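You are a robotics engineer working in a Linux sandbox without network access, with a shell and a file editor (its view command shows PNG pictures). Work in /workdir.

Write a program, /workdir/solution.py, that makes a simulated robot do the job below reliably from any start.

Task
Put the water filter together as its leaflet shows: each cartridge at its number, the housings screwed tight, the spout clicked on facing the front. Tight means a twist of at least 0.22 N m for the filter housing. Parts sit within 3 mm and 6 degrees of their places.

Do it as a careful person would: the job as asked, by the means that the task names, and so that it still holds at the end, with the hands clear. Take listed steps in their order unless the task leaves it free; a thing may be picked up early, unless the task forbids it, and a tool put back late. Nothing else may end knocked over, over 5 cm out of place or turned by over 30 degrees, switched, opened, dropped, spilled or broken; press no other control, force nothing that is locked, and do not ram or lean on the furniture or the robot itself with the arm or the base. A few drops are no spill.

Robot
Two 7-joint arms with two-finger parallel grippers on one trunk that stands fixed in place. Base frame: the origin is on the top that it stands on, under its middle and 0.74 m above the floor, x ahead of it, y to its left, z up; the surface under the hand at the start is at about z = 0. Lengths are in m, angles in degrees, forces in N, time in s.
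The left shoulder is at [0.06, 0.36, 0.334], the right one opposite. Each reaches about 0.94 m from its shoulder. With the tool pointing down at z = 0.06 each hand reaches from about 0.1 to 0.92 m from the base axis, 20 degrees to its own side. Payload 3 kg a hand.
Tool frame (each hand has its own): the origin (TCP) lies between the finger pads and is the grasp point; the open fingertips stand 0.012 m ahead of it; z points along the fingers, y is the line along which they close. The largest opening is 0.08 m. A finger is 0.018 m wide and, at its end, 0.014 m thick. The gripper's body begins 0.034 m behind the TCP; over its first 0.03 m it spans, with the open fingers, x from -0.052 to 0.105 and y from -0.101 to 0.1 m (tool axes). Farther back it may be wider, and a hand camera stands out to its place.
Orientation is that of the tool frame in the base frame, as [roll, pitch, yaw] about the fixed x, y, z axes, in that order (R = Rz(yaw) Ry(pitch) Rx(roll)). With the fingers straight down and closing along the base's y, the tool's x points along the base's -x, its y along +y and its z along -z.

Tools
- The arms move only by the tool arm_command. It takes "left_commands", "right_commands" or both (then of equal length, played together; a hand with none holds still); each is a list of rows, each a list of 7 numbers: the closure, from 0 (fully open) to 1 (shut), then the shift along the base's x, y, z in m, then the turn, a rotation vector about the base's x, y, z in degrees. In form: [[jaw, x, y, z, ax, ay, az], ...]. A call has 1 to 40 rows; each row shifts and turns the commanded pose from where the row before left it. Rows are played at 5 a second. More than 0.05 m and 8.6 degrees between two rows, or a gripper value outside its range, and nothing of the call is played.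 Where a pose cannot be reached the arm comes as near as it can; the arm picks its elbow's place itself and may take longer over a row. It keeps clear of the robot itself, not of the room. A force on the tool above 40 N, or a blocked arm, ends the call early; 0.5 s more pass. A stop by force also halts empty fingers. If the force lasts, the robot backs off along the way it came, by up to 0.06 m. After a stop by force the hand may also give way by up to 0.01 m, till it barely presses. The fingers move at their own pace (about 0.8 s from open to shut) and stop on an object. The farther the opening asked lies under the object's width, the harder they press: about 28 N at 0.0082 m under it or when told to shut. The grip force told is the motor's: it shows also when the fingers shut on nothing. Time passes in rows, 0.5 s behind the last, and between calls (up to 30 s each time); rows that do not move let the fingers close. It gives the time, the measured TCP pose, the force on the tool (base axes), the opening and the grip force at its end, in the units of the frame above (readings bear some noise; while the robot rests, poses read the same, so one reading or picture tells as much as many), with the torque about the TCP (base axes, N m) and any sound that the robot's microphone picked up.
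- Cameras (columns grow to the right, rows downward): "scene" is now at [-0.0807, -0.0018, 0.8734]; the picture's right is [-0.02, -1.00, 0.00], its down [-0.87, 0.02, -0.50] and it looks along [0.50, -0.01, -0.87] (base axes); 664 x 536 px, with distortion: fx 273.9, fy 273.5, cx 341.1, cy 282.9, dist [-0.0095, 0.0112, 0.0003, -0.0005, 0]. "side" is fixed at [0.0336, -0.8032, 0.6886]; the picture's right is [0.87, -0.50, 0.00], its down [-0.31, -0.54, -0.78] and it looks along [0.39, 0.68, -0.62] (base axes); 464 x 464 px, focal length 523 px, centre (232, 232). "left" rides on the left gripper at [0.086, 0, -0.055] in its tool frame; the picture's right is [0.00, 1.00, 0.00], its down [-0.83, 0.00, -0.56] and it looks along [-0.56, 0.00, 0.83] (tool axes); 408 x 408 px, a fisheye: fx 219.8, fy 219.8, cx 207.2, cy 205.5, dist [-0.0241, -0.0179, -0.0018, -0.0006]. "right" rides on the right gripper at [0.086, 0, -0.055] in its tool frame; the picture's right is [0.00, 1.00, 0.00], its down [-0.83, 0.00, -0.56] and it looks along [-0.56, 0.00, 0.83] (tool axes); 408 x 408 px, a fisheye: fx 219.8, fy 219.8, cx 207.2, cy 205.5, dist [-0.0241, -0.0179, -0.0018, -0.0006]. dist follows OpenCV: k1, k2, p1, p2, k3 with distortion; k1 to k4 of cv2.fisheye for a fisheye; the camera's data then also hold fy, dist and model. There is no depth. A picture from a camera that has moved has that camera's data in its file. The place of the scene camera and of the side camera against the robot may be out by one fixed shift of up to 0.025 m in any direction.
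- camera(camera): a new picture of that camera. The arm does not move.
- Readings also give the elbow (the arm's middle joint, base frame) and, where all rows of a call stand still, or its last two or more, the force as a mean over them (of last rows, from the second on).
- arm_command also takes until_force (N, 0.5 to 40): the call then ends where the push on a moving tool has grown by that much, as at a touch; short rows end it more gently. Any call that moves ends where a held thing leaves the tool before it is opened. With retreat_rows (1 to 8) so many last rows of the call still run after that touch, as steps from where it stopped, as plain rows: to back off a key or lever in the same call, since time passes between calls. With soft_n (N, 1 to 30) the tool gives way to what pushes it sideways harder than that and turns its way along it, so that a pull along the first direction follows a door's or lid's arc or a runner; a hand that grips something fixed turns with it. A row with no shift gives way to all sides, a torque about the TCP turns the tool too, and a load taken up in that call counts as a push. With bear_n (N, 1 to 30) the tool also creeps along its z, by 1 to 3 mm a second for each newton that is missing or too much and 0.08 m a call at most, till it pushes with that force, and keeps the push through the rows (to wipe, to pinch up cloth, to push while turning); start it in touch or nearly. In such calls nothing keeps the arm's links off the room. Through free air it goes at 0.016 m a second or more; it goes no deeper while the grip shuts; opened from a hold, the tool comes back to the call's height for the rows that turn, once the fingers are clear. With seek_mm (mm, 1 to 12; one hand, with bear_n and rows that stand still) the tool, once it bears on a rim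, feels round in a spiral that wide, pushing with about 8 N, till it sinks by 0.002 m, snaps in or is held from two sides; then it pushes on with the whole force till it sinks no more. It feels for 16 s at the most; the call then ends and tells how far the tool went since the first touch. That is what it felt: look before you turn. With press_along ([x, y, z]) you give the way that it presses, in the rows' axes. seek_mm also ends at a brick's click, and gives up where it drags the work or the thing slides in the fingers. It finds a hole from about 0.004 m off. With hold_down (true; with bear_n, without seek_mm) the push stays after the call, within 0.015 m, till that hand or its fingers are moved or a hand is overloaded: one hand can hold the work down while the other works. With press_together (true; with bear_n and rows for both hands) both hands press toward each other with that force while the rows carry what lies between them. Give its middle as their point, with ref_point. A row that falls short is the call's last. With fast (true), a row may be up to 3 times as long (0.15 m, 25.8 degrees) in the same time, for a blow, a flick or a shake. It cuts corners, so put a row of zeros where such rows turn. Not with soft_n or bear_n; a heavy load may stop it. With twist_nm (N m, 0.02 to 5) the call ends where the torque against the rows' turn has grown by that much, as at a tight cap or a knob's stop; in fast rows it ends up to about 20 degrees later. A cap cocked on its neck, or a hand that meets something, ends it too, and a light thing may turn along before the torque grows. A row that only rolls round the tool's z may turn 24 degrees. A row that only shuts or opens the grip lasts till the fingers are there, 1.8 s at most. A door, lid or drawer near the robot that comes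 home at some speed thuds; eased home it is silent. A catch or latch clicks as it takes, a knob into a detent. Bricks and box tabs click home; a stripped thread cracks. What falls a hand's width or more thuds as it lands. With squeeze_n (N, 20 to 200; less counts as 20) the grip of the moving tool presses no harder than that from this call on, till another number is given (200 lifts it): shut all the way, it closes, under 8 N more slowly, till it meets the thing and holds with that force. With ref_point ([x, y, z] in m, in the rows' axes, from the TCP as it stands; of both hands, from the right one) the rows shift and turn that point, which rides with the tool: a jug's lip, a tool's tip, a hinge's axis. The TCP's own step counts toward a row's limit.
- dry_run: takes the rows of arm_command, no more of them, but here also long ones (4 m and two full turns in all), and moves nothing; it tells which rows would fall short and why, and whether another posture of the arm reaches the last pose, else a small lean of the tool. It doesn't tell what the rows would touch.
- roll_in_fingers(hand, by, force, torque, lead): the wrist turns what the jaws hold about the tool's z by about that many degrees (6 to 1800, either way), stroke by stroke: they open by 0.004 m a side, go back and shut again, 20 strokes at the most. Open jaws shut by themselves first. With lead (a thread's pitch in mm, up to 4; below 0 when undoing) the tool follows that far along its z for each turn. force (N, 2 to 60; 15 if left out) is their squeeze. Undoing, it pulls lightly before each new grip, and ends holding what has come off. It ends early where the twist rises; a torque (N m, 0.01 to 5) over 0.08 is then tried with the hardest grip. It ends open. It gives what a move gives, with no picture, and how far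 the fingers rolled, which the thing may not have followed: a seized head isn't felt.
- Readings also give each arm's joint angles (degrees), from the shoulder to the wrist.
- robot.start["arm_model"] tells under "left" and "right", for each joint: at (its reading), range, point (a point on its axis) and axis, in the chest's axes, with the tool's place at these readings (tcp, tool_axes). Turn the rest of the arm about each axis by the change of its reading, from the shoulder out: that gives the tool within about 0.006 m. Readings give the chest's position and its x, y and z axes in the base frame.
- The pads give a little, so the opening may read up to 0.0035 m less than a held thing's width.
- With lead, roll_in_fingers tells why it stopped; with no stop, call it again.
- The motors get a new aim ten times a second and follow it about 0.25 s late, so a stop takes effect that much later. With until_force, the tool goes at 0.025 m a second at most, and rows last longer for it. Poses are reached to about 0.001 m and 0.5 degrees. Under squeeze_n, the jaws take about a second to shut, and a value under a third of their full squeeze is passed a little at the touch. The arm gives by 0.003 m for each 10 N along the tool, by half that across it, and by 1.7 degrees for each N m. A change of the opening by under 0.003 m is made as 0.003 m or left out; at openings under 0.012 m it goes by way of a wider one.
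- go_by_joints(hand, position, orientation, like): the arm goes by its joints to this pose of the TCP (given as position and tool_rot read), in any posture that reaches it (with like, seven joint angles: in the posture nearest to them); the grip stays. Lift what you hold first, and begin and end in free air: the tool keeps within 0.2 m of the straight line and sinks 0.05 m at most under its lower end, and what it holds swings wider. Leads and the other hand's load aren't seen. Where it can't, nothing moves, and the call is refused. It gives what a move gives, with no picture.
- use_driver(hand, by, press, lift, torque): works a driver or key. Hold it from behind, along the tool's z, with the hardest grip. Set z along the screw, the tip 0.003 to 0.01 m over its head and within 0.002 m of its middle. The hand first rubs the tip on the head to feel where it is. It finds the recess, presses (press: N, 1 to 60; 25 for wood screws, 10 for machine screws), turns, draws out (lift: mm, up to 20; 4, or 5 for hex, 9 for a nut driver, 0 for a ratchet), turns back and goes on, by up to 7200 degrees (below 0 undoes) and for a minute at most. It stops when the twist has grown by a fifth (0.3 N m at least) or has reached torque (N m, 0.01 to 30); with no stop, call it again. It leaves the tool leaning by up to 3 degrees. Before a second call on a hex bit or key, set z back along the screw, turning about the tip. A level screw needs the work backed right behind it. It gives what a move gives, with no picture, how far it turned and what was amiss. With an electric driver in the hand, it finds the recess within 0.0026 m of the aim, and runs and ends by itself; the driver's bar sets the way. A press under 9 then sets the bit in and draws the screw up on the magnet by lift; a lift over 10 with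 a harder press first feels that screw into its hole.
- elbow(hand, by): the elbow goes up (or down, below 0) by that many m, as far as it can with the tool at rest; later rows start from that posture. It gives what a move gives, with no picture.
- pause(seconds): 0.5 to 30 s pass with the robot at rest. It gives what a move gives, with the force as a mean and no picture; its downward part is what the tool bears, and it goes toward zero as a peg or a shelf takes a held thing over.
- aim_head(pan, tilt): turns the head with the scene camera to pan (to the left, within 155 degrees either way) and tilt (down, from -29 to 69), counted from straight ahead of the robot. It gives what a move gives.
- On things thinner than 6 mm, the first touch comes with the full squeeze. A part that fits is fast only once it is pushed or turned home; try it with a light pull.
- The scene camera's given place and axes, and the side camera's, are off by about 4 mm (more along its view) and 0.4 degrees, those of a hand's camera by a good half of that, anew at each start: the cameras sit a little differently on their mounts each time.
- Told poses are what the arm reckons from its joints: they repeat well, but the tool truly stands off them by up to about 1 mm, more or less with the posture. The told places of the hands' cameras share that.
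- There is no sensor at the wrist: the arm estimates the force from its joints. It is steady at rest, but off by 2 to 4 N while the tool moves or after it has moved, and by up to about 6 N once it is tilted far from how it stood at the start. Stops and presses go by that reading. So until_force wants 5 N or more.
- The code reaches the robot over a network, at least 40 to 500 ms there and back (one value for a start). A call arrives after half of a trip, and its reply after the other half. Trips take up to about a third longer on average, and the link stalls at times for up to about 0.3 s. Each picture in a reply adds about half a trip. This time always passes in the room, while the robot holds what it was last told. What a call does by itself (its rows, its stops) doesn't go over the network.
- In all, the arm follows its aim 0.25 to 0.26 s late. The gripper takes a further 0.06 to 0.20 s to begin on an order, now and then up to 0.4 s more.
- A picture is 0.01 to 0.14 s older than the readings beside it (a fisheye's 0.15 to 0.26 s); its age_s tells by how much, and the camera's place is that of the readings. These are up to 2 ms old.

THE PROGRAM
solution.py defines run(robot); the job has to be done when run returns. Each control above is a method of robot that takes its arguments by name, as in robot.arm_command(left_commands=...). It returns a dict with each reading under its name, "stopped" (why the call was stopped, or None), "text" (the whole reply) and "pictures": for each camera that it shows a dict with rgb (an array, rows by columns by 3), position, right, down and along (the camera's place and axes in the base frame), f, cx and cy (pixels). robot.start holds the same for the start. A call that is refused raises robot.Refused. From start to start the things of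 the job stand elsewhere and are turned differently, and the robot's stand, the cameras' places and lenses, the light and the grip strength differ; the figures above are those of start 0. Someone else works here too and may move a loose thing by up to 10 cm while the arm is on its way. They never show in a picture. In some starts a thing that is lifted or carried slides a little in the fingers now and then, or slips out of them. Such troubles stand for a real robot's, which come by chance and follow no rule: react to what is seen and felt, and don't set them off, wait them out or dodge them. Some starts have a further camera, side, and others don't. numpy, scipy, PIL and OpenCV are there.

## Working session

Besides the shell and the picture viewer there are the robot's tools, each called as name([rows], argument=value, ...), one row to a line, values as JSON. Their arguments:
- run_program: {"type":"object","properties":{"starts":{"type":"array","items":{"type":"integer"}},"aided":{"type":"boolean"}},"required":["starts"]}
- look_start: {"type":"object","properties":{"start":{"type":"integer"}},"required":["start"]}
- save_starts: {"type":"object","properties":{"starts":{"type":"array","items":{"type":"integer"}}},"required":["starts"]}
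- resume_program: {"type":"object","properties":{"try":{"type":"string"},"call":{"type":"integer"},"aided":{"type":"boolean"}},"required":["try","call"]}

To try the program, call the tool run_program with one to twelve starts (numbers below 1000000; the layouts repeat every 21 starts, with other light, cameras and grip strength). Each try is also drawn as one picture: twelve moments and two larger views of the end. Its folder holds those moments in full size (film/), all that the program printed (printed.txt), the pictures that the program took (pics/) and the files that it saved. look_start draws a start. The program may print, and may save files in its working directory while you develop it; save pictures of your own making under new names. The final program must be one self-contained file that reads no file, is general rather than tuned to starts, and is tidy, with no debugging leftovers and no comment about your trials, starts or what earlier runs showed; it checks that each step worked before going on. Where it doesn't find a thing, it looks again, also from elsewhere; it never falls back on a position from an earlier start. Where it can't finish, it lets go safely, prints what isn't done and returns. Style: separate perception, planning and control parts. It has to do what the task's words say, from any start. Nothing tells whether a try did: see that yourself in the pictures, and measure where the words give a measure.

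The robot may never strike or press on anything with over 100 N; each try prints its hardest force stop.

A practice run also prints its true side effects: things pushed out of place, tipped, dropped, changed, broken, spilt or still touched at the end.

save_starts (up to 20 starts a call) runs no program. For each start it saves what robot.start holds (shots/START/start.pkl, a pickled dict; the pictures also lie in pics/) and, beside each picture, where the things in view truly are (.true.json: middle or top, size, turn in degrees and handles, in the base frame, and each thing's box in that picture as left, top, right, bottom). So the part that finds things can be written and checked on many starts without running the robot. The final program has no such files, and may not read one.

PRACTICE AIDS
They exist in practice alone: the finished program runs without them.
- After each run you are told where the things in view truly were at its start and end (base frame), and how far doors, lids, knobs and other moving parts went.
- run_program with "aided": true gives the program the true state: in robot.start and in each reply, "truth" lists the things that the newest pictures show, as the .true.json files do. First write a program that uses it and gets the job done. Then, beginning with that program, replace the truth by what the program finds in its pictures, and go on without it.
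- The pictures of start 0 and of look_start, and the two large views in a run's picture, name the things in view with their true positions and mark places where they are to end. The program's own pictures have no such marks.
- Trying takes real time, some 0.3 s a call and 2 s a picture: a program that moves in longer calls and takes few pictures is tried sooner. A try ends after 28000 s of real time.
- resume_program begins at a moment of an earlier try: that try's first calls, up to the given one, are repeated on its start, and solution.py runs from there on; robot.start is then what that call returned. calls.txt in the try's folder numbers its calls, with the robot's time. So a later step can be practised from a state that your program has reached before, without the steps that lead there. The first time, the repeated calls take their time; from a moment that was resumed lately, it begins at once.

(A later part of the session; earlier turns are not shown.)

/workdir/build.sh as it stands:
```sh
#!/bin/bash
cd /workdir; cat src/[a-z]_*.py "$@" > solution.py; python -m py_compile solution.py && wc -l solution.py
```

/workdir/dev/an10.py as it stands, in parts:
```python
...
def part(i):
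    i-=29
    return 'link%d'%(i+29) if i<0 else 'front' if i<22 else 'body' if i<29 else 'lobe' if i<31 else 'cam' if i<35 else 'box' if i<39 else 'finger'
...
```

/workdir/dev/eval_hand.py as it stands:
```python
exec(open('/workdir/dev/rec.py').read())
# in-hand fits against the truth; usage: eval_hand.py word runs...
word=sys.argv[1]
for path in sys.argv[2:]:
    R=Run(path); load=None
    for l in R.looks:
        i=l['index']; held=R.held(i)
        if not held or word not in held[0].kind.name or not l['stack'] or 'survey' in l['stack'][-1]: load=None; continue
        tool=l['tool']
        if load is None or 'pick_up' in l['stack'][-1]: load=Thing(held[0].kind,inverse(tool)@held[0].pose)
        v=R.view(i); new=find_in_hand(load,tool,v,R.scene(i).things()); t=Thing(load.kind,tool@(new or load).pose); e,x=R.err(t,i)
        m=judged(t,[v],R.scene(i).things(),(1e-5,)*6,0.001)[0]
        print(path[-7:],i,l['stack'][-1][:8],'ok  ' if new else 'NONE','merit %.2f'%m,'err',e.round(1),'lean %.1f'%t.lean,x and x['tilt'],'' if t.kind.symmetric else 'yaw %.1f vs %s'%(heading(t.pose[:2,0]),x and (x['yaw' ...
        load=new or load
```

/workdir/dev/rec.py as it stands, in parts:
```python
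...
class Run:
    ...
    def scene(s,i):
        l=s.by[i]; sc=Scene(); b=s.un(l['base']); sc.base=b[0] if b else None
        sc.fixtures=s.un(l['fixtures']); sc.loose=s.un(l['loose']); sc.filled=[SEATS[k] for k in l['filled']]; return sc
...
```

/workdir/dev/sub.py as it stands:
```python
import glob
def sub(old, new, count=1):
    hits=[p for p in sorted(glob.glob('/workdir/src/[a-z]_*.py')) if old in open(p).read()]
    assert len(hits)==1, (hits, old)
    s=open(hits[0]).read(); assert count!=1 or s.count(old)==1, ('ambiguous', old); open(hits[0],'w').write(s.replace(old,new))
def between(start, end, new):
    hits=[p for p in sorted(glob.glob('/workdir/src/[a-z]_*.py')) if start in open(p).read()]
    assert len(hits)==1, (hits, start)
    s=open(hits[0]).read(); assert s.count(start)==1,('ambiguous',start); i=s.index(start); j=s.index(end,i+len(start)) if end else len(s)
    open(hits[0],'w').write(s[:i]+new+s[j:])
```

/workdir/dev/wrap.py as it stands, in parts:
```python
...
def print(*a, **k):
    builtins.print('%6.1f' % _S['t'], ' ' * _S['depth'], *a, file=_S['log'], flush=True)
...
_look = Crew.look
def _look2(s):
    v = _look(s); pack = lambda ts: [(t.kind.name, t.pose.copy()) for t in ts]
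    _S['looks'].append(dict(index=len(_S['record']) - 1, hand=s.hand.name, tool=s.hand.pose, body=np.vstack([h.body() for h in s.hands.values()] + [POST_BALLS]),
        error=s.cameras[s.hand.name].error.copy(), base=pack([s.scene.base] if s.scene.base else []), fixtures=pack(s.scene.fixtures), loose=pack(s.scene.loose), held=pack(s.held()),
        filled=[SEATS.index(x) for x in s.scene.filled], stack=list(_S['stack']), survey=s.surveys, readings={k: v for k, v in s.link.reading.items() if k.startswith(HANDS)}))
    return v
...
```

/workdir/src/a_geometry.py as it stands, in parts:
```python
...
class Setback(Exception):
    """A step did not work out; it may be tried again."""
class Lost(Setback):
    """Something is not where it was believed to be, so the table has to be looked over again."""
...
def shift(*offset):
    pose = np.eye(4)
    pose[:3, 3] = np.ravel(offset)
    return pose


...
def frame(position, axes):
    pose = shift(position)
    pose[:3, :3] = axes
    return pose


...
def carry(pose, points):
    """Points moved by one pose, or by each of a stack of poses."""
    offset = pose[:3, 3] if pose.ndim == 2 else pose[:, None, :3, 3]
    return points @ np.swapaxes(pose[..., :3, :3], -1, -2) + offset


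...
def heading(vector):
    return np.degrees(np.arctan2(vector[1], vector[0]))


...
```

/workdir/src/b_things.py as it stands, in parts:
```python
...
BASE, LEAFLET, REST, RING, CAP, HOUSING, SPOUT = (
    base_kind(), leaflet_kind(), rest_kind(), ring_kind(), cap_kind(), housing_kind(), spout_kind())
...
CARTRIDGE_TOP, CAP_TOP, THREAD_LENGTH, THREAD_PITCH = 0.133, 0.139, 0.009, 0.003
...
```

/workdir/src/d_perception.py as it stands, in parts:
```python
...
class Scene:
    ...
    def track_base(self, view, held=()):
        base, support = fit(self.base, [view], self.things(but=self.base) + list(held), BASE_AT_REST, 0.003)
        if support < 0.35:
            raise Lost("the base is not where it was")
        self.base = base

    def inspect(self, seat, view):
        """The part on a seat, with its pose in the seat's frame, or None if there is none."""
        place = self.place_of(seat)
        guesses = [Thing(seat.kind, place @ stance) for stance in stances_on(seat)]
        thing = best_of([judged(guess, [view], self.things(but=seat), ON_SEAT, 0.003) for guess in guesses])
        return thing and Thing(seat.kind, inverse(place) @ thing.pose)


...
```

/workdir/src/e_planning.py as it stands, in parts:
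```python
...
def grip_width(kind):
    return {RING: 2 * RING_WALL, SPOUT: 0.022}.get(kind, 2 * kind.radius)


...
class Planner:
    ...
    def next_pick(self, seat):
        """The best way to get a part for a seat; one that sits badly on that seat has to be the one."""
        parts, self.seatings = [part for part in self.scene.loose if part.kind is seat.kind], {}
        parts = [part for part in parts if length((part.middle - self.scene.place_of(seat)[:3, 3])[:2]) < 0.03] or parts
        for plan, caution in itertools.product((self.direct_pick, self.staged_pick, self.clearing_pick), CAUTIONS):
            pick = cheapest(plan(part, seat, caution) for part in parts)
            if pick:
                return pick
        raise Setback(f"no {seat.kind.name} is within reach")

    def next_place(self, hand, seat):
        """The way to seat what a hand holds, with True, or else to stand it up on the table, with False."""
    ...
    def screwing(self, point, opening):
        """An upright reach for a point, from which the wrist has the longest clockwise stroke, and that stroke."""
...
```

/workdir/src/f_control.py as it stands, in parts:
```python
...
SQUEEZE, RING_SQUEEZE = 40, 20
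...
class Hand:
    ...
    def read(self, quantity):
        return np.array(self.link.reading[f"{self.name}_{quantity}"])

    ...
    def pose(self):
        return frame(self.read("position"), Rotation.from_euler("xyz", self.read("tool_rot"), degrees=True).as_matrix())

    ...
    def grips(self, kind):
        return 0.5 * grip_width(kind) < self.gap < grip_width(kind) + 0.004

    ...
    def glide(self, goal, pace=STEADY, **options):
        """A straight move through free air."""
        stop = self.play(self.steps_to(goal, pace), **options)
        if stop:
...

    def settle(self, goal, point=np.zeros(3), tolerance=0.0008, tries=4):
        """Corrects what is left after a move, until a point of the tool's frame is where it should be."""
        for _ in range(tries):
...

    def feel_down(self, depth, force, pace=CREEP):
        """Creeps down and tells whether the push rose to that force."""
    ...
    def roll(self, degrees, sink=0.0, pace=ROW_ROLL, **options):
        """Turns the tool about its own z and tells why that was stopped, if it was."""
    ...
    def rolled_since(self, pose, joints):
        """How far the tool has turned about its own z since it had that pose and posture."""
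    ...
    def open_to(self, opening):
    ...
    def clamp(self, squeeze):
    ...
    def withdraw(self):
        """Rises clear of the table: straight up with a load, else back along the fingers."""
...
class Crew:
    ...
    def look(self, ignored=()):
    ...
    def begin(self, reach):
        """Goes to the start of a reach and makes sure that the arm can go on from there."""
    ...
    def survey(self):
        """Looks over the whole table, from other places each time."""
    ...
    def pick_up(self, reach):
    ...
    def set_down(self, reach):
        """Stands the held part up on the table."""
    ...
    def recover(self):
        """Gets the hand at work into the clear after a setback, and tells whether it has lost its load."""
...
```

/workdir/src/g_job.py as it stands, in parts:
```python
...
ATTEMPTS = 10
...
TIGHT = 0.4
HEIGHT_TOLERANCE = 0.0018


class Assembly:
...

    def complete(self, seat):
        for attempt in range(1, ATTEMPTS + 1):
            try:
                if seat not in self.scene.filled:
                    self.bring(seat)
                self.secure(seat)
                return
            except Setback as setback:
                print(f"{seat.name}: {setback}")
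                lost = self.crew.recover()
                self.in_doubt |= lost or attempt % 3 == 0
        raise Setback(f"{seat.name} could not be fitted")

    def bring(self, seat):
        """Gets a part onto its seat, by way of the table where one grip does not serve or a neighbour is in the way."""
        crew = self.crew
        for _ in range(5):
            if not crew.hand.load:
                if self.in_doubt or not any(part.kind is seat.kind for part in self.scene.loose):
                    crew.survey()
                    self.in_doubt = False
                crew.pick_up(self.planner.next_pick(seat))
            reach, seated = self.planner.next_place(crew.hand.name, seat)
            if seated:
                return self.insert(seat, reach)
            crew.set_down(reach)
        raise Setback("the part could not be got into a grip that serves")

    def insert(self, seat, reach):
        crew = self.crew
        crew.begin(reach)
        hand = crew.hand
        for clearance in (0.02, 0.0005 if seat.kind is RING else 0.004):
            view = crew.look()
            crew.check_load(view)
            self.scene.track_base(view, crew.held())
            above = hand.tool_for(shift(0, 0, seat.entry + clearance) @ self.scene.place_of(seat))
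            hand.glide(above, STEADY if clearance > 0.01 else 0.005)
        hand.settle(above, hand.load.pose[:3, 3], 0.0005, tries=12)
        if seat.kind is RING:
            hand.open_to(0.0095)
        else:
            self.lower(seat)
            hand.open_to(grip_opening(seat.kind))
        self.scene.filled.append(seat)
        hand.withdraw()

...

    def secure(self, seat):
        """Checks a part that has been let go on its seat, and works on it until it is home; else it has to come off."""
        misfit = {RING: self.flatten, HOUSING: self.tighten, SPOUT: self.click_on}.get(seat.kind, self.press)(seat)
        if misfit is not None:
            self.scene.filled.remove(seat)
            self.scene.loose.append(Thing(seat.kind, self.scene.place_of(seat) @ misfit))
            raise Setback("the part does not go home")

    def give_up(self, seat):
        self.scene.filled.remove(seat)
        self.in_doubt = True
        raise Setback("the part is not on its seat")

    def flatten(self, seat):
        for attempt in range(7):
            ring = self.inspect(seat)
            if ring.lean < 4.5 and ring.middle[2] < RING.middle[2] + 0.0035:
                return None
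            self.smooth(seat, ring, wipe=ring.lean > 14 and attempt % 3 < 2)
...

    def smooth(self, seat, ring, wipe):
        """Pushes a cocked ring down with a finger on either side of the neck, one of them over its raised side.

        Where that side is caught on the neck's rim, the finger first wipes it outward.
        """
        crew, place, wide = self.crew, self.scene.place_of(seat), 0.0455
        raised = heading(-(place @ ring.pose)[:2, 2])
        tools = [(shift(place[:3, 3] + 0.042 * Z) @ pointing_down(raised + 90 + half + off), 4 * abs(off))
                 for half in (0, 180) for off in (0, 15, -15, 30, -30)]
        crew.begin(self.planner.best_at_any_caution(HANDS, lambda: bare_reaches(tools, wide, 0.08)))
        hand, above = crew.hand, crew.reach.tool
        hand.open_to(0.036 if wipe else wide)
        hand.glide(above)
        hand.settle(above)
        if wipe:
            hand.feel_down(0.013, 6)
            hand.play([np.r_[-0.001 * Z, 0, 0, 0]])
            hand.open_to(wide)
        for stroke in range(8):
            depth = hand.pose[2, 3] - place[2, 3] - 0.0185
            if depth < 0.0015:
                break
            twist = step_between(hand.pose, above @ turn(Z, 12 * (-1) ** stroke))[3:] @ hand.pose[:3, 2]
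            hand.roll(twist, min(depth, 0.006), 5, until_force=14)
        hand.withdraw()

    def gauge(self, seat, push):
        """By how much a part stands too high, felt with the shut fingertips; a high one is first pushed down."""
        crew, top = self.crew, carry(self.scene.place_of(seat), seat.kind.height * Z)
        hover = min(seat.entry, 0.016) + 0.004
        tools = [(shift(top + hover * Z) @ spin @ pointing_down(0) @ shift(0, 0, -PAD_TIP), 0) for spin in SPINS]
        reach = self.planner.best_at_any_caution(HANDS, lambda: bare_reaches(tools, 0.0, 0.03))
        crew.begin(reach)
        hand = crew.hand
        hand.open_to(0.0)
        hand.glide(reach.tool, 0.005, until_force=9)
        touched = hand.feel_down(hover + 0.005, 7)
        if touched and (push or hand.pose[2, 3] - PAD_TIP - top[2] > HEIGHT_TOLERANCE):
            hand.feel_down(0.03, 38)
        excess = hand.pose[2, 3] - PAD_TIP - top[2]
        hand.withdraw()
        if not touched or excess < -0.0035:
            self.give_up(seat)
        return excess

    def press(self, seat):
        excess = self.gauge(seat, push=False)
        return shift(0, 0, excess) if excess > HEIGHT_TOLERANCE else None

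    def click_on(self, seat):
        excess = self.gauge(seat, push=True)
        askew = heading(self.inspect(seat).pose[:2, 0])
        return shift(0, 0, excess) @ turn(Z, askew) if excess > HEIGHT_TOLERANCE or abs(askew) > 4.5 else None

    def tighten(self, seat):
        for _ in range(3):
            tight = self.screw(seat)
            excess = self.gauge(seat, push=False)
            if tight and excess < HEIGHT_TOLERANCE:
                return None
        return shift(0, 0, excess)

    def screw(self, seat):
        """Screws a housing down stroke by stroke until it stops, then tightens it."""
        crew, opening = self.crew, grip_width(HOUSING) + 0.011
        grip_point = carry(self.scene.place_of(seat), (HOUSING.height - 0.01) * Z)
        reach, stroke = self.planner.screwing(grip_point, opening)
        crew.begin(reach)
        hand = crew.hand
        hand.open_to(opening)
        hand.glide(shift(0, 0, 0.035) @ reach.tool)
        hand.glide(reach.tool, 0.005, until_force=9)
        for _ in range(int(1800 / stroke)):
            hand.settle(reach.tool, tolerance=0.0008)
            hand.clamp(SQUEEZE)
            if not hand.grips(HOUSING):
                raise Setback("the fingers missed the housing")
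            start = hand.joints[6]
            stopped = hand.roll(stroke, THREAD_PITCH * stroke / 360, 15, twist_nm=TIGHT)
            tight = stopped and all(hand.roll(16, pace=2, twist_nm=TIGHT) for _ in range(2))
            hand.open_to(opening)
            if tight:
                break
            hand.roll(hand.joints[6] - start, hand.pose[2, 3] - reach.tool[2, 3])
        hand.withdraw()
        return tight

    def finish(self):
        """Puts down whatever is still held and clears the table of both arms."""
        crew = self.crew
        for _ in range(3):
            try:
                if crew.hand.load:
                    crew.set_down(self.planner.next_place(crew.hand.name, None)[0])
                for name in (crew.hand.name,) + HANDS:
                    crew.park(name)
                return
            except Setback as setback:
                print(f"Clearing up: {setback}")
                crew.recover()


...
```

```bash
cd /workdir && python - <<'E'
exec(open('/workdir/dev/sub.py').read())
sub('''HEIGHT_TOLERANCE = 0.0018
''','''MOST_TURN = 1500
HEIGHT_TOLERANCE, PLACE_TOLERANCE = 0.0018, 0.003
''')
between('    def complete(self, seat):','    def insert(self, seat, reach):','''    def complete(self, seat):
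        for attempt in range(1, ATTEMPTS + 1):
            try:
                if self.in_doubt:
                    self.crew.survey()
                    self.in_doubt = False
                if seat not in self.scene.filled:
                    self.bring(seat)
                self.secure(seat)
                return
            except Setback as setback:
                print(f"{seat.name}: {setback}")
                dropped = self.crew.recover()
                self.in_doubt |= dropped or isinstance(setback, Lost) or attempt % 3 == 0
        raise Setback(f"{seat.name} could not be fitted")

    def bring(self, seat):
        """Gets a part onto its seat, by way of the table where one grip does not serve or a neighbour is in the way."""
        crew = self.crew
        for _ in range(5):
            if not crew.hand.load:
                crew.pick_up(self.planner.next_pick(seat))
            reach, seated = self.planner.next_place(crew.hand.name, seat)
            if seated:
                return self.insert(seat, reach)
            crew.set_down(reach)
        raise Setback("the part could not be got into a grip that serves")

''')
between('    def secure(self, seat):','    def smooth(','''    def secure(self, seat):
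        """Checks a part that has been let go on its seat, and works on it until it is home."""
        {RING: self.flatten, HOUSING: self.tighten, SPOUT: self.click_on}.get(seat.kind, self.press)(seat)

    def give_up(self, seat):
        self.scene.filled.remove(seat)
        raise Lost("the part is not on its seat")

    def flatten(self, seat):
        ring = self.inspect(seat)
        for attempt in range(5):
            down = self.smooth(seat, ring, wipe=ring.lean > 14 and attempt % 3 < 2)
            ring = self.inspect(seat)
            if down and ring.lean < 4.5:
                return
        raise Setback("the ring does not lie flat")

''')
sub('''        Where that side is caught on the neck's rim, the finger first wipes it outward.
''','''        Where that side is caught on the neck's rim, the finger first wipes it outward. Tells whether both got down.
''')
sub('''            hand.roll(twist, min(depth, 0.006), 5, until_force=14)
        hand.withdraw()
''','''            hand.roll(twist, min(depth, 0.006), 5, until_force=14)
        hand.withdraw()
        return depth < 0.0015
''')
between('    def press(self, seat):','    def finish(self):','''    def press(self, seat):
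        if self.gauge(seat, push=False) > PLACE_TOLERANCE:
            raise Setback("the part does not go home")

    def click_on(self, seat):
        if self.gauge(seat, push="snap" not in self.crew.link.sounds) > HEIGHT_TOLERANCE:
            raise Setback("the spout does not click on")
        if abs(heading(self.inspect(seat).pose[:2, 0])) > 6:
            raise Setback("the spout does not face the front")

    def tighten(self, seat):
        tight = self.screw(seat)
        if self.gauge(seat, push=False) > HEIGHT_TOLERANCE or not tight:
            raise Setback("the housing is not down and tight")

    def screw(self, seat):
        """Screws a housing down stroke by stroke, and tells whether it came to a stop that bore the twist."""
        crew, opening = self.crew, grip_width(HOUSING) + 0.011
        grip_point = carry(seat.pose, (HOUSING.height - 0.01) * Z)
        reach, stroke = self.planner.screwing(carry(self.scene.base.pose, grip_point), opening)
        crew.begin(reach)
        hand = crew.hand
        hand.open_to(opening)
        hand.glide(shift(0, 0, 0.035) @ reach.tool)
        self.scene.track_base(crew.look())
        tool = frame(carry(self.scene.base.pose, grip_point), reach.tool[:3, :3])
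        hand.glide(tool, 0.005, until_force=9)
        turned, tight = 0, False
        while turned < MOST_TURN:
            hand.settle(tool)
            hand.clamp(SQUEEZE)
            if not hand.grips(HOUSING):
                hand.open_to(opening)
                raise Setback("the fingers missed the housing")
            start = hand.pose, hand.joints
            stopped = hand.roll(stroke, THREAD_PITCH * stroke / 360, 15, twist_nm=TIGHT)
            tight = stopped and all(hand.roll(16, pace=2, twist_nm=TIGHT) for _ in range(2))
            hand.open_to(opening)
            if tight:
                break
            turned += max(hand.rolled_since(*start), 45)
            hand.roll(-hand.rolled_since(*start), hand.pose[2, 3] - tool[2, 3])
        hand.withdraw()
        return tight

''')
sub('''        crew.begin(reach)
        hand = crew.hand
        for clearance in''','''        crew.begin(reach)
        hand, crew.link.sounds = crew.hand, ""
        for clearance in''')
sub('''hand.feel_down(0.03, 38)''','''hand.feel_down(0.03, 33)''')
sub('''        """The best way to get a part for a seat; one that sits badly on that seat has to be the one."""
        parts, self.seatings = [part for part in self.scene.loose if part.kind is seat.kind], {}
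''','''        """The best way to get a part for a seat; one that lies on that seat has to be the one."""
        parts, self.seatings = [part for part in self.scene.loose if part.kind is seat.kind], {}
''')
sub('''        raise Setback(f"no {seat.kind.name} is within reach")''','''        raise Lost(f"no {seat.kind.name} is within reach")''')
E
sed -i 's/find_in_hand(load,tool,v,R.scene(i).things())/find_in_hand(load,tool,v)/' dev/eval_hand.py
./build.sh dev/wrap.py
```

```text
2039 solution.py
```

run_program(starts=[1,2,3,4,5,6,7,8], aided=true)

```text
start 1: the program ran to its end; ended at 7 s after 4 calls; force stops 0; side effects: none; picture: runs/025_start1/film.png
truly, at the start (base frame, m): sealing ring middle [0.305, 0.334, 0.021], turned -90.0 degrees; sediment cartridge middle [0.482, 0.476, 0.048], turned 4.0 degrees; end cap middle [0.392, -0.191, 0.007], turned -169.0 degrees; sealing ring middle [0.377, 0.334, 0.021], turned -90.0 degrees; carbon cartridge middle [0.221, 0.409, 0.048], turned -56.0 degrees; end cap middle [0.205, -0.322, 0.007], turned -39.0 degrees; sealing ring middle [0.449, 0.333, 0.021], turned -90.0 degrees; block cartridge middle [0.328, 0.419, 0.048], turned -41.0 degrees; end cap middle [0.532, -0.186, 0.007], turned 53.0 degrees; filter housing middle [0.191, -0.11, 0.026], turned -18.0 degrees; filter housing middle [0.315, -0.122, 0.052], turned -59.0 degrees; filter housing middle [0.562, -0.051, 0.052], turned -45.0 degrees; filter spout middle [0.452, 0.036, 0.01], turned -83.0 degrees; filter leaflet middle [0.638, 0.23, 0.133], turned -87.0 degrees; water filter base middle [0.32, 0.107, 0.03], turned -90.0 degrees; seal rest middle [0.377, 0.334, 0.009], turned -90.0 degrees
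truly, at the end (base frame, m): sealing ring middle [0.305, 0.334, 0.021], turned -90.0 degrees; sediment cartridge middle [0.482, 0.476, 0.048], turned 4.0 degrees; end cap middle [0.392, -0.191, 0.007], turned -169.0 degrees; sealing ring middle [0.377, 0.334, 0.021], turned -90.0 degrees; carbon cartridge middle [0.221, 0.409, 0.048], turned -56.0 degrees; end cap middle [0.205, -0.322, 0.007], turned -39.0 degrees; sealing ring middle [0.449, 0.333, 0.021], turned -90.0 degrees; block cartridge middle [0.328, 0.419, 0.048], turned -41.0 degrees; end cap middle [0.532, -0.186, 0.007], turned 53.0 degrees; filter housing middle [0.191, -0.11, 0.026], turned -18.0 degrees; filter housing middle [0.315, -0.122, 0.052], turned -59.0 degrees; filter housing middle [0.562, -0.051, 0.052], turned -45.0 degrees; filter spout middle [0.452, 0.036, 0.01], turned -83.0 degrees; seal rest middle [0.377, 0.334, 0.009], turned -90.0 degrees; filter leaflet middle [0.638, 0.23, 0.133], turned -87.0 degrees

start 2: the program ran to its end; ended at 6 s after 4 calls; force stops 0; side effects: none; picture: runs/025_start2/film.png
truly, at the start (base frame, m): sealing ring middle [0.186, 0.259, 0.021], turned -101.0 degrees; sediment cartridge middle [0.474, 0.326, 0.048], turned 49.0 degrees; end cap middle [0.154, -0.118, 0.007], turned 43.0 degrees; sealing ring middle [0.256, 0.245, 0.021], turned -101.0 degrees; carbon cartridge middle [0.253, 0.353, 0.048], turned 166.0 degrees; end cap middle [0.083, -0.119, 0.007], turned 63.0 degrees; sealing ring middle [0.327, 0.231, 0.021], turned -101.0 degrees; block cartridge middle [0.41, 0.416, 0.048], turned 170.0 degrees; end cap middle [0.263, -0.36, 0.007], turned 52.0 degrees; filter housing middle [0.241, -0.272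, 0.052], turned -58.0 degrees; filter housing middle [0.341, -0.215, 0.026], turned 109.0 degrees; filter housing middle [0.439, -0.156, 0.052], turned -75.0 degrees; filter spout middle [0.409, -0.036, 0.01], turned 145.0 degrees; filter leaflet middle [0.6, 0.004, 0.133], turned -90.0 degrees; seal rest middle [0.256, 0.245, 0.009], turned -101.0 degrees
truly, at the end (base frame, m): sealing ring middle [0.186, 0.259, 0.021], turned -101.0 degrees; sediment cartridge middle [0.474, 0.326, 0.048], turned 49.0 degrees; end cap middle [0.154, -0.118, 0.007], turned 43.0 degrees; sealing ring middle [0.256, 0.245, 0.021], turned -101.0 degrees; carbon cartridge middle [0.253, 0.353, 0.048], turned 166.0 degrees; end cap middle [0.083, -0.119, 0.007], turned 63.0 degrees; sealing ring middle [0.327, 0.231, 0.021], turned -101.0 degrees; block cartridge middle [0.41, 0.416, 0.048], turned 170.0 degrees; end cap middle [0.263, -0.36, 0.007], turned 52.0 degrees; filter housing middle [0.241, -0.272, 0.052], turned -58.0 degrees; filter housing middle [0.341, -0.215, 0.026], turned 109.0 degrees; filter housing middle [0.439, -0.156, 0.052], turned -75.0 degrees; filter spout middle [0.409, -0.036, 0.01], turned 145.0 degrees; seal rest middle [0.256, 0.245, 0.009], turned -101.0 degrees

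start 3: the program ran to its end; ended at 7 s after 4 calls; force stops 0; side effects: none; picture: runs/025_start3/film.png
truly, at the start (base frame, m): sealing ring middle [0.269, 0.235, 0.021], turned -93.0 degrees; sediment cartridge middle [0.413, 0.331, 0.048], turned 11.0 degrees; end cap middle [0.044, -0.223, 0.007], turned 152.0 degrees; sealing ring middle [0.341, 0.231, 0.021], turned -93.0 degrees; carbon cartridge middle [0.302, 0.325, 0.048], turned -59.0 degrees; end cap middle [0.123, -0.11, 0.007], turned -20.0 degrees; sealing ring middle [0.413, 0.227, 0.021], turned -93.0 degrees; block cartridge middle [0.288, 0.446, 0.048], turned -33.0 degrees; end cap middle [0.4, -0.336, 0.007], turned -166.0 degrees; filter housing middle [0.227, -0.272, 0.026], turned 55.0 degrees; filter housing middle [0.346, -0.267, 0.052], turned -94.0 degrees; filter housing middle [0.448, -0.231, 0.026], turned -147.0 degrees; filter spout middle [0.403, -0.076, 0.031], turned 172.0 degrees; filter leaflet middle [0.578, 0.09, 0.133], turned -86.0 degrees; seal rest middle [0.341, 0.231, 0.009], turned -93.0 degrees
truly, at the end (base frame, m): sealing ring middle [0.269, 0.235, 0.021], turned -93.0 degrees; sediment cartridge middle [0.413, 0.331, 0.048], turned 11.0 degrees; end cap middle [0.044, -0.223, 0.007], turned 152.0 degrees; sealing ring middle [0.341, 0.231, 0.021], turned -93.0 degrees; carbon cartridge middle [0.302, 0.325, 0.048], turned -59.0 degrees; end cap middle [0.123, -0.11, 0.007], turned -20.0 degrees; sealing ring middle [0.413, 0.227, 0.021], turned -93.0 degrees; block cartridge middle [0.288, 0.446, 0.048], turned -33.0 degrees; end cap middle [0.4, -0.336, 0.007], turned -166.0 degrees; filter housing middle [0.227, -0.272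, 0.026], turned 55.0 degrees; filter housing middle [0.346, -0.267, 0.052], turned -94.0 degrees; filter housing middle [0.448, -0.231, 0.026], turned -147.0 degrees; filter spout middle [0.403, -0.076, 0.031], turned 172.0 degrees; seal rest middle [0.341, 0.231, 0.009], turned -93.0 degrees; filter leaflet middle [0.578, 0.09, 0.133], turned -86.0 degrees

start 4: the program ran to its end; ended at 6 s after 4 calls; force stops 0; side effects: none; picture: runs/025_start4/film.png
truly, at the start (base frame, m): sealing ring middle [0.306, 0.205, 0.021], turned -98.0 degrees; sediment cartridge middle [0.327, 0.286, 0.048], turned -117.0 degrees; end cap middle [0.228, -0.319, 0.007], turned 23.0 degrees; sealing ring middle [0.377, 0.195, 0.021], turned -98.0 degrees; carbon cartridge middle [0.181, 0.282, 0.048], turned -48.0 degrees; end cap middle [0.539, -0.387, 0.007], turned -62.0 degrees; sealing ring middle [0.449, 0.185, 0.021], turned -98.0 degrees; block cartridge middle [0.365, 0.357, 0.048], turned -131.0 degrees; end cap middle [0.446, -0.358, 0.007], turned 153.0 degrees; filter housing middle [0.201, -0.185, 0.052], turned -113.0 degrees; filter housing middle [0.308, -0.313, 0.052], turned -47.0 degrees; filter housing middle [0.439, -0.209, 0.026], turned 94.0 degrees; filter spout middle [0.462, -0.002, 0.031], turned -172.0 degrees; filter leaflet middle [0.618, 0.085, 0.133], turned -90.0 degrees; seal rest middle [0.377, 0.195, 0.009], turned -98.0 degrees; water filter base middle [0.32, -0.043, 0.03], turned -90.0 degrees
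truly, at the end (base frame, m): sealing ring middle [0.306, 0.205, 0.021], turned -98.0 degrees; sediment cartridge middle [0.327, 0.286, 0.048], turned -117.0 degrees; end cap middle [0.228, -0.319, 0.007], turned 23.0 degrees; sealing ring middle [0.377, 0.195, 0.021], turned -98.0 degrees; carbon cartridge middle [0.181, 0.282, 0.048], turned -48.0 degrees; end cap middle [0.539, -0.387, 0.007], turned -62.0 degrees; sealing ring middle [0.449, 0.185, 0.021], turned -98.0 degrees; block cartridge middle [0.365, 0.357, 0.048], turned -131.0 degrees; end cap middle [0.446, -0.358, 0.007], turned 153.0 degrees; filter housing middle [0.201, -0.185, 0.052], turned -113.0 degrees; filter housing middle [0.308, -0.313, 0.052], turned -47.0 degrees; filter housing middle [0.439, -0.209, 0.026], turned 94.0 degrees; filter spout middle [0.462, -0.002, 0.031], turned -172.0 degrees; seal rest middle [0.377, 0.195, 0.009], turned -98.0 degrees

start 5: the program ran to its end; ended at 5 s after 4 calls; force stops 0; side effects: none; picture: runs/025_start5/film.png
truly, at the start (base frame, m): sealing ring middle [0.327, 0.199, 0.021], turned -91.0 degrees; sediment cartridge middle [0.413, 0.285, 0.048], turned -106.0 degrees; end cap middle [0.241, -0.348, 0.007], turned 11.0 degrees; sealing ring middle [0.399, 0.198, 0.021], turned -91.0 degrees; carbon cartridge middle [0.236, 0.307, 0.048], turned 165.0 degrees; end cap middle [0.187, -0.227, 0.007], turned 93.0 degrees; sealing ring middle [0.471, 0.197, 0.021], turned -91.0 degrees; block cartridge middle [0.332, 0.479, 0.048], turned 36.0 degrees; end cap middle [0.218, -0.506, 0.007], turned 27.0 degrees; filter housing middle [0.299, -0.277, 0.052], turned -105.0 degrees; filter housing middle [0.387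, -0.263, 0.052], turned -87.0 degrees; filter housing middle [0.518, -0.205, 0.026], turned 15.0 degrees; filter spout middle [0.485, -0.11, 0.031], turned -143.0 degrees; filter leaflet middle [0.641, 0.067, 0.133], turned -91.0 degrees; seal rest middle [0.399, 0.198, 0.009], turned -91.0 degrees
truly, at the end (base frame, m): sealing ring middle [0.327, 0.199, 0.021], turned -91.0 degrees; sediment cartridge middle [0.413, 0.285, 0.048], turned -106.0 degrees; end cap middle [0.241, -0.348, 0.007], turned 11.0 degrees; sealing ring middle [0.399, 0.198, 0.021], turned -91.0 degrees; carbon cartridge middle [0.236, 0.307, 0.048], turned 165.0 degrees; end cap middle [0.187, -0.227, 0.007], turned 93.0 degrees; sealing ring middle [0.471, 0.197, 0.021], turned -91.0 degrees; block cartridge middle [0.332, 0.479, 0.048], turned 36.0 degrees; end cap middle [0.218, -0.506, 0.007], turned 27.0 degrees; filter housing middle [0.299, -0.277, 0.052], turned -105.0 degrees; filter housing middle [0.387, -0.263, 0.052], turned -87.0 degrees; filter housing middle [0.518, -0.205, 0.026], turned 15.0 degrees; filter spout middle [0.485, -0.11, 0.031], turned -143.0 degrees; seal rest middle [0.399, 0.198, 0.009], turned -91.0 degrees

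start 6: the program ran to its end; ended at 5 s after 4 calls; force stops 0; side effects: none; picture: runs/025_start6/film.png
truly, at the start (base frame, m): sealing ring middle [0.348, 0.234, 0.021], turned -85.0 degrees; sediment cartridge middle [0.427, 0.334, 0.048], turned -76.0 degrees; end cap middle [0.498, -0.352, 0.007], turned 72.0 degrees; sealing ring middle [0.42, 0.24, 0.021], turned -85.0 degrees; carbon cartridge middle [0.234, 0.316, 0.048], turned -31.0 degrees; end cap middle [0.635, -0.157, 0.007], turned -26.0 degrees; sealing ring middle [0.492, 0.246, 0.021], turned -85.0 degrees; block cartridge middle [0.349, 0.391, 0.048], turned 83.0 degrees; end cap middle [0.415, -0.38, 0.007], turned -49.0 degrees; filter housing middle [0.232, -0.232, 0.052], turned -115.0 degrees; filter housing middle [0.365, -0.285, 0.052], turned -80.0 degrees; filter housing middle [0.461, -0.212, 0.026], turned 92.0 degrees; filter spout middle [0.467, -0.044, 0.01], turned 158.0 degrees; water filter base middle [0.32, 0.007, 0.03], turned -90.0 degrees; filter leaflet middle [0.649, 0.1, 0.133], turned -93.0 degrees; seal rest middle [0.42, 0.24, 0.009], turned -85.0 degrees
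truly, at the end (base frame, m): sealing ring middle [0.348, 0.234, 0.021], turned -85.0 degrees; sediment cartridge middle [0.427, 0.334, 0.048], turned -76.0 degrees; end cap middle [0.498, -0.352, 0.007], turned 72.0 degrees; sealing ring middle [0.42, 0.24, 0.021], turned -85.0 degrees; carbon cartridge middle [0.234, 0.316, 0.048], turned -31.0 degrees; end cap middle [0.635, -0.157, 0.007], turned -26.0 degrees; sealing ring middle [0.492, 0.246, 0.021], turned -85.0 degrees; block cartridge middle [0.349, 0.391, 0.048], turned 83.0 degrees; end cap middle [0.415, -0.38, 0.007], turned -49.0 degrees; filter housing middle [0.232, -0.232, 0.052], turned -115.0 degrees; filter housing middle [0.365, -0.285, 0.052], turned -80.0 degrees; filter housing middle [0.461, -0.212, 0.026], turned 92.0 degrees; filter spout middle [0.467, -0.044, 0.01], turned 158.0 degrees; seal rest middle [0.42, 0.24, 0.009], turned -85.0 degrees

start 7: the program ran to its end; ended at 5 s after 4 calls; force stops 0; side effects: none; picture: runs/025_start7/film.png
truly, at the start (base frame, m): sealing ring middle [0.275, 0.283, 0.021], turned -82.0 degrees; sediment cartridge middle [0.395, 0.422, 0.048], turned -88.0 degrees; end cap middle [0.107, -0.231, 0.007], turned -65.0 degrees; sealing ring middle [0.346, 0.293, 0.021], turned -82.0 degrees; carbon cartridge middle [0.185, 0.289, 0.048], turned -98.0 degrees; end cap middle [0.541, -0.142, 0.007], turned -134.0 degrees; sealing ring middle [0.417, 0.303, 0.021], turned -82.0 degrees; block cartridge middle [0.214, 0.582, 0.048], turned -137.0 degrees; end cap middle [0.193, -0.401, 0.007], turned 121.0 degrees; filter housing middle [0.218, -0.206, 0.026], turned 134.0 degrees; filter housing middle [0.345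, -0.167, 0.052], turned -84.0 degrees; filter housing middle [0.459, -0.16, 0.052], turned -94.0 degrees; filter spout middle [0.427, 0.091, 0.031], turned -167.0 degrees; filter leaflet middle [0.592, 0.185, 0.133], turned -91.0 degrees; water filter base middle [0.27, 0.057, 0.03], turned -90.0 degrees; seal rest middle [0.346, 0.293, 0.009], turned -82.0 degrees
truly, at the end (base frame, m): sealing ring middle [0.275, 0.283, 0.021], turned -82.0 degrees; sediment cartridge middle [0.395, 0.422, 0.048], turned -88.0 degrees; end cap middle [0.107, -0.231, 0.007], turned -65.0 degrees; sealing ring middle [0.346, 0.293, 0.021], turned -82.0 degrees; carbon cartridge middle [0.185, 0.289, 0.048], turned -98.0 degrees; end cap middle [0.541, -0.142, 0.007], turned -134.0 degrees; sealing ring middle [0.417, 0.303, 0.021], turned -82.0 degrees; block cartridge middle [0.214, 0.582, 0.048], turned -137.0 degrees; end cap middle [0.193, -0.401, 0.007], turned 121.0 degrees; filter housing middle [0.218, -0.206, 0.026], turned 134.0 degrees; filter housing middle [0.345, -0.167, 0.052], turned -84.0 degrees; filter housing middle [0.459, -0.16, 0.052], turned -94.0 degrees; filter spout middle [0.427, 0.091, 0.031], turned -167.0 degrees; filter leaflet middle [0.592, 0.185, 0.133], turned -91.0 degrees; seal rest middle [0.346, 0.293, 0.009], turned -82.0 degrees

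start 8: the program ran to its end; ended at 6 s after 4 calls; force stops 0; side effects: none; picture: runs/025_start8/film.png
truly, at the start (base frame, m): sealing ring middle [0.295, 0.202, 0.021], turned -96.0 degrees; sediment cartridge middle [0.295, 0.3, 0.048], turned -93.0 degrees; end cap middle [0.131, -0.156, 0.007], turned -155.0 degrees; sealing ring middle [0.366, 0.194, 0.021], turned -96.0 degrees; carbon cartridge middle [0.178, 0.238, 0.048], turned -86.0 degrees; end cap middle [0.335, -0.478, 0.007], turned 13.0 degrees; sealing ring middle [0.438, 0.186, 0.021], turned -96.0 degrees; block cartridge middle [0.32, 0.466, 0.048], turned -117.0 degrees; end cap middle [0.241, -0.408, 0.007], turned -20.0 degrees; filter housing middle [0.234, -0.308, 0.026], turned -45.0 degrees; filter housing middle [0.336, -0.278, 0.052], turned -89.0 degrees; filter housing middle [0.454, -0.227, 0.052], turned -47.0 degrees; filter spout middle [0.409, -0.097, 0.031], turned 169.0 degrees; filter leaflet middle [0.61, 0.048, 0.133], turned -91.0 degrees; seal rest middle [0.366, 0.194, 0.009], turned -96.0 degrees; water filter base middle [0.27, -0.043, 0.03], turned -90.0 degrees
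truly, at the end (base frame, m): sealing ring middle [0.295, 0.202, 0.021], turned -96.0 degrees; sediment cartridge middle [0.295, 0.3, 0.048], turned -93.0 degrees; end cap middle [0.131, -0.156, 0.007], turned -155.0 degrees; sealing ring middle [0.366, 0.194, 0.021], turned -96.0 degrees; carbon cartridge middle [0.178, 0.238, 0.048], turned -86.0 degrees; end cap middle [0.335, -0.478, 0.007], turned 13.0 degrees; sealing ring middle [0.438, 0.186, 0.021], turned -96.0 degrees; block cartridge middle [0.32, 0.466, 0.048], turned -117.0 degrees; end cap middle [0.241, -0.408, 0.007], turned -20.0 degrees; filter housing middle [0.234, -0.308, 0.026], turned -45.0 degrees; filter housing middle [0.336, -0.278, 0.052], turned -89.0 degrees; filter housing middle [0.454, -0.227, 0.052], turned -47.0 degrees; filter spout middle [0.409, -0.097, 0.031], turned 169.0 degrees; seal rest middle [0.366, 0.194, 0.009], turned -96.0 degrees
```

```bash
cd /workdir && tail -20 runs/025_start1/log.txt; ls dev; cat dev/plan_test.py | head -60
```

```text
  File "solution.py", line 1735, in carry_out
    self.complete(seat)
    ~~~~~~~~~~~~~^^^^^^
  File "solution.py", line 2009, in g
    try: r = f(self, *a, **k)
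             ~^^^^^^^^^^^^^^^
  File "solution.py", line 1742, in complete
    self.crew.survey()
    ~~~~~~~~~~~~~~~~^^
  File "solution.py", line 2009, in g
    try: r = f(self, *a, **k)
             ~^^^^^^^^^^^^^^^
  File "solution.py", line 1620, in survey
    views += self.view_from(name, lookout(name, side, self.surveys - 1))
             ~~~~~~~~~~~~~~^^^^^^^^^^^^^^^^^^^^^^^^^^^^^^^^^^^^^^^^^^^^^
  File "solution.py", line 1613, in view_from
    return [self.look(ignored=self.held())]
            ~~~~~~~~~^^^^^^^^^^^^^^^^^^^^^
TypeError: _look2() got an unexpected keyword argument 'ignored'

an10.py
an10b.py
brief.sh
calls.sh
e1.py
e10.py
e11.py
e12.py
e13.py
e14.py
e15.py
e2.py
e3.py
e4.py
e5.py
e6.py
e7.py
e8.py
e9.py
eval_hand.py
eval_survey.py
kin.py
lib0.py
moves.py
offline.py
only_survey.py
p1.py
p2.py
plan_test.py
rec.py
replay.py
sub.py
t1.py
truthlib.py
vis.py
wrap.py
# offline check of the planner on the true layouts
import os
exec(open('/workdir/dev/offline.py').read())
class FH:
    def __init__(s,n,start): s.arm=Arm(n,start); s.load=None; s.gap=0.05; s.name=n
def sh(a): return '<%s %s tilt %.0f yaw %.0f c%.0f>' % (a.hand[0], (a.tool[:3, 3] * 1e3).round(), angle_between(-a.tool[:3, 2], Z) * np.sign(a.tool[2, 0] + 1e-9), heading(-a.tool[:2, 0]), a.cost)
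for st in sys.argv[1:]:
    start=pickle.load(open(f'/workdir/shots/{st}/start.pkl','rb')); T=true_things(truth(st))
    sc=Scene(); sc.base=[t for t in T if t.kind is BASE][0]; sc.fixtures=[t for t in T if t.kind in (LEAFLET,REST)]; sc.loose=[t for t in T if t.kind not in (BASE,LEAFLET,REST)]
    H={n:FH(n,start) for n in HANDS}; P=Planner(sc,H)
    for n in HANDS: H[n].joints=P.parking[n]
    print('== layout',st,len(sc.loose))
    for seat in SEATS:
        t0=time.time(); line=[]
        try:
            for k in range(5):
                r=P.next_pick(seat); h=H[r.hand]
                for n in HANDS:
                    if n!=r.hand: H[n].joints=P.parking[n]
                n1=len(P.route(r.hand,r.joints)); h.joints=r.joints; sc.loose.remove(r.part); h.load=Thing(r.part.kind,inverse(r.grip.tool))
                p,seated=P.next_place(r.hand,seat); n2=len(P.route(r.hand,p.joints)); h.joints=p.joints; h.load=None
                line.append('%s%s %s%d -> %s%d'%(r.part.kind.name,' LYING' if r.part.lean>45 else '',sh(r),n1,sh(p),n2))
                if seated: break
                sc.loose.append(Thing(r.part.kind,shift(p.target[:3,3]) if r.part.kind.symmetric else p.target)); line.append('STAGED')
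            sc.filled.append(seat)
            if seat.kind is HOUSING:
                r,s=P.screwing(carry(sc.place_of(seat),0.094*Z),0.063); line.append('screw %s %d'%(sh(r),s))
        except Setback as e: line.append('FAIL %s'%e); sc.filled.append(seat); [setattr(h,'load',None) for h in H.values()]
        print('  ',seat.name,'%.1fs'%(time.time()-t0),' | '.join(line),flush=True)
```

```bash
cd /workdir && sed -i 's/^def _look2(s):/def _look2(s, ignored=()):/; s/v = _look(s); pack/v = _look(s, ignored); pack/; s/\[h.body() for h in s.hands.values()\] + \[POST_BALLS\]),/[h.body() for h in s.hands.values()] + [POST_BALLS, *map(load_balls, ignored)]),/' dev/wrap.py && ./build.sh dev/wrap.py && rm -rf runs/025_* && cat dev/replay.py | head -40; python -c "import pyflakes" ; df -h /workdir | tail -1; du -sh runs
```

```text
2039 solution.py
import sys,pickle,os
rec=pickle.load(open(sys.argv[1]+'/record.pkl','rb'))
exec(open('/workdir/solution.py').read())
class Fake:
    class Refused(Exception): pass
    start=rec[0][2]; i=0
    def __getattr__(s,name):
        def call(**k):
            Fake.i+=1; n,kk,rep=rec[Fake.i]; assert n==name,(n,name)
            if isinstance(rep,str): raise s.Refused(rep)
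            return rep
        return call
os.chdir('/tmp'); run(Fake())
/dev/vda        252G  2.5G   79G   4% /
966M	runsTraceback (most recent call last):
  File "<string>", line 1, in <module>
    import pyflakes
ModuleNotFoundError: No module named 'pyflakes'
```

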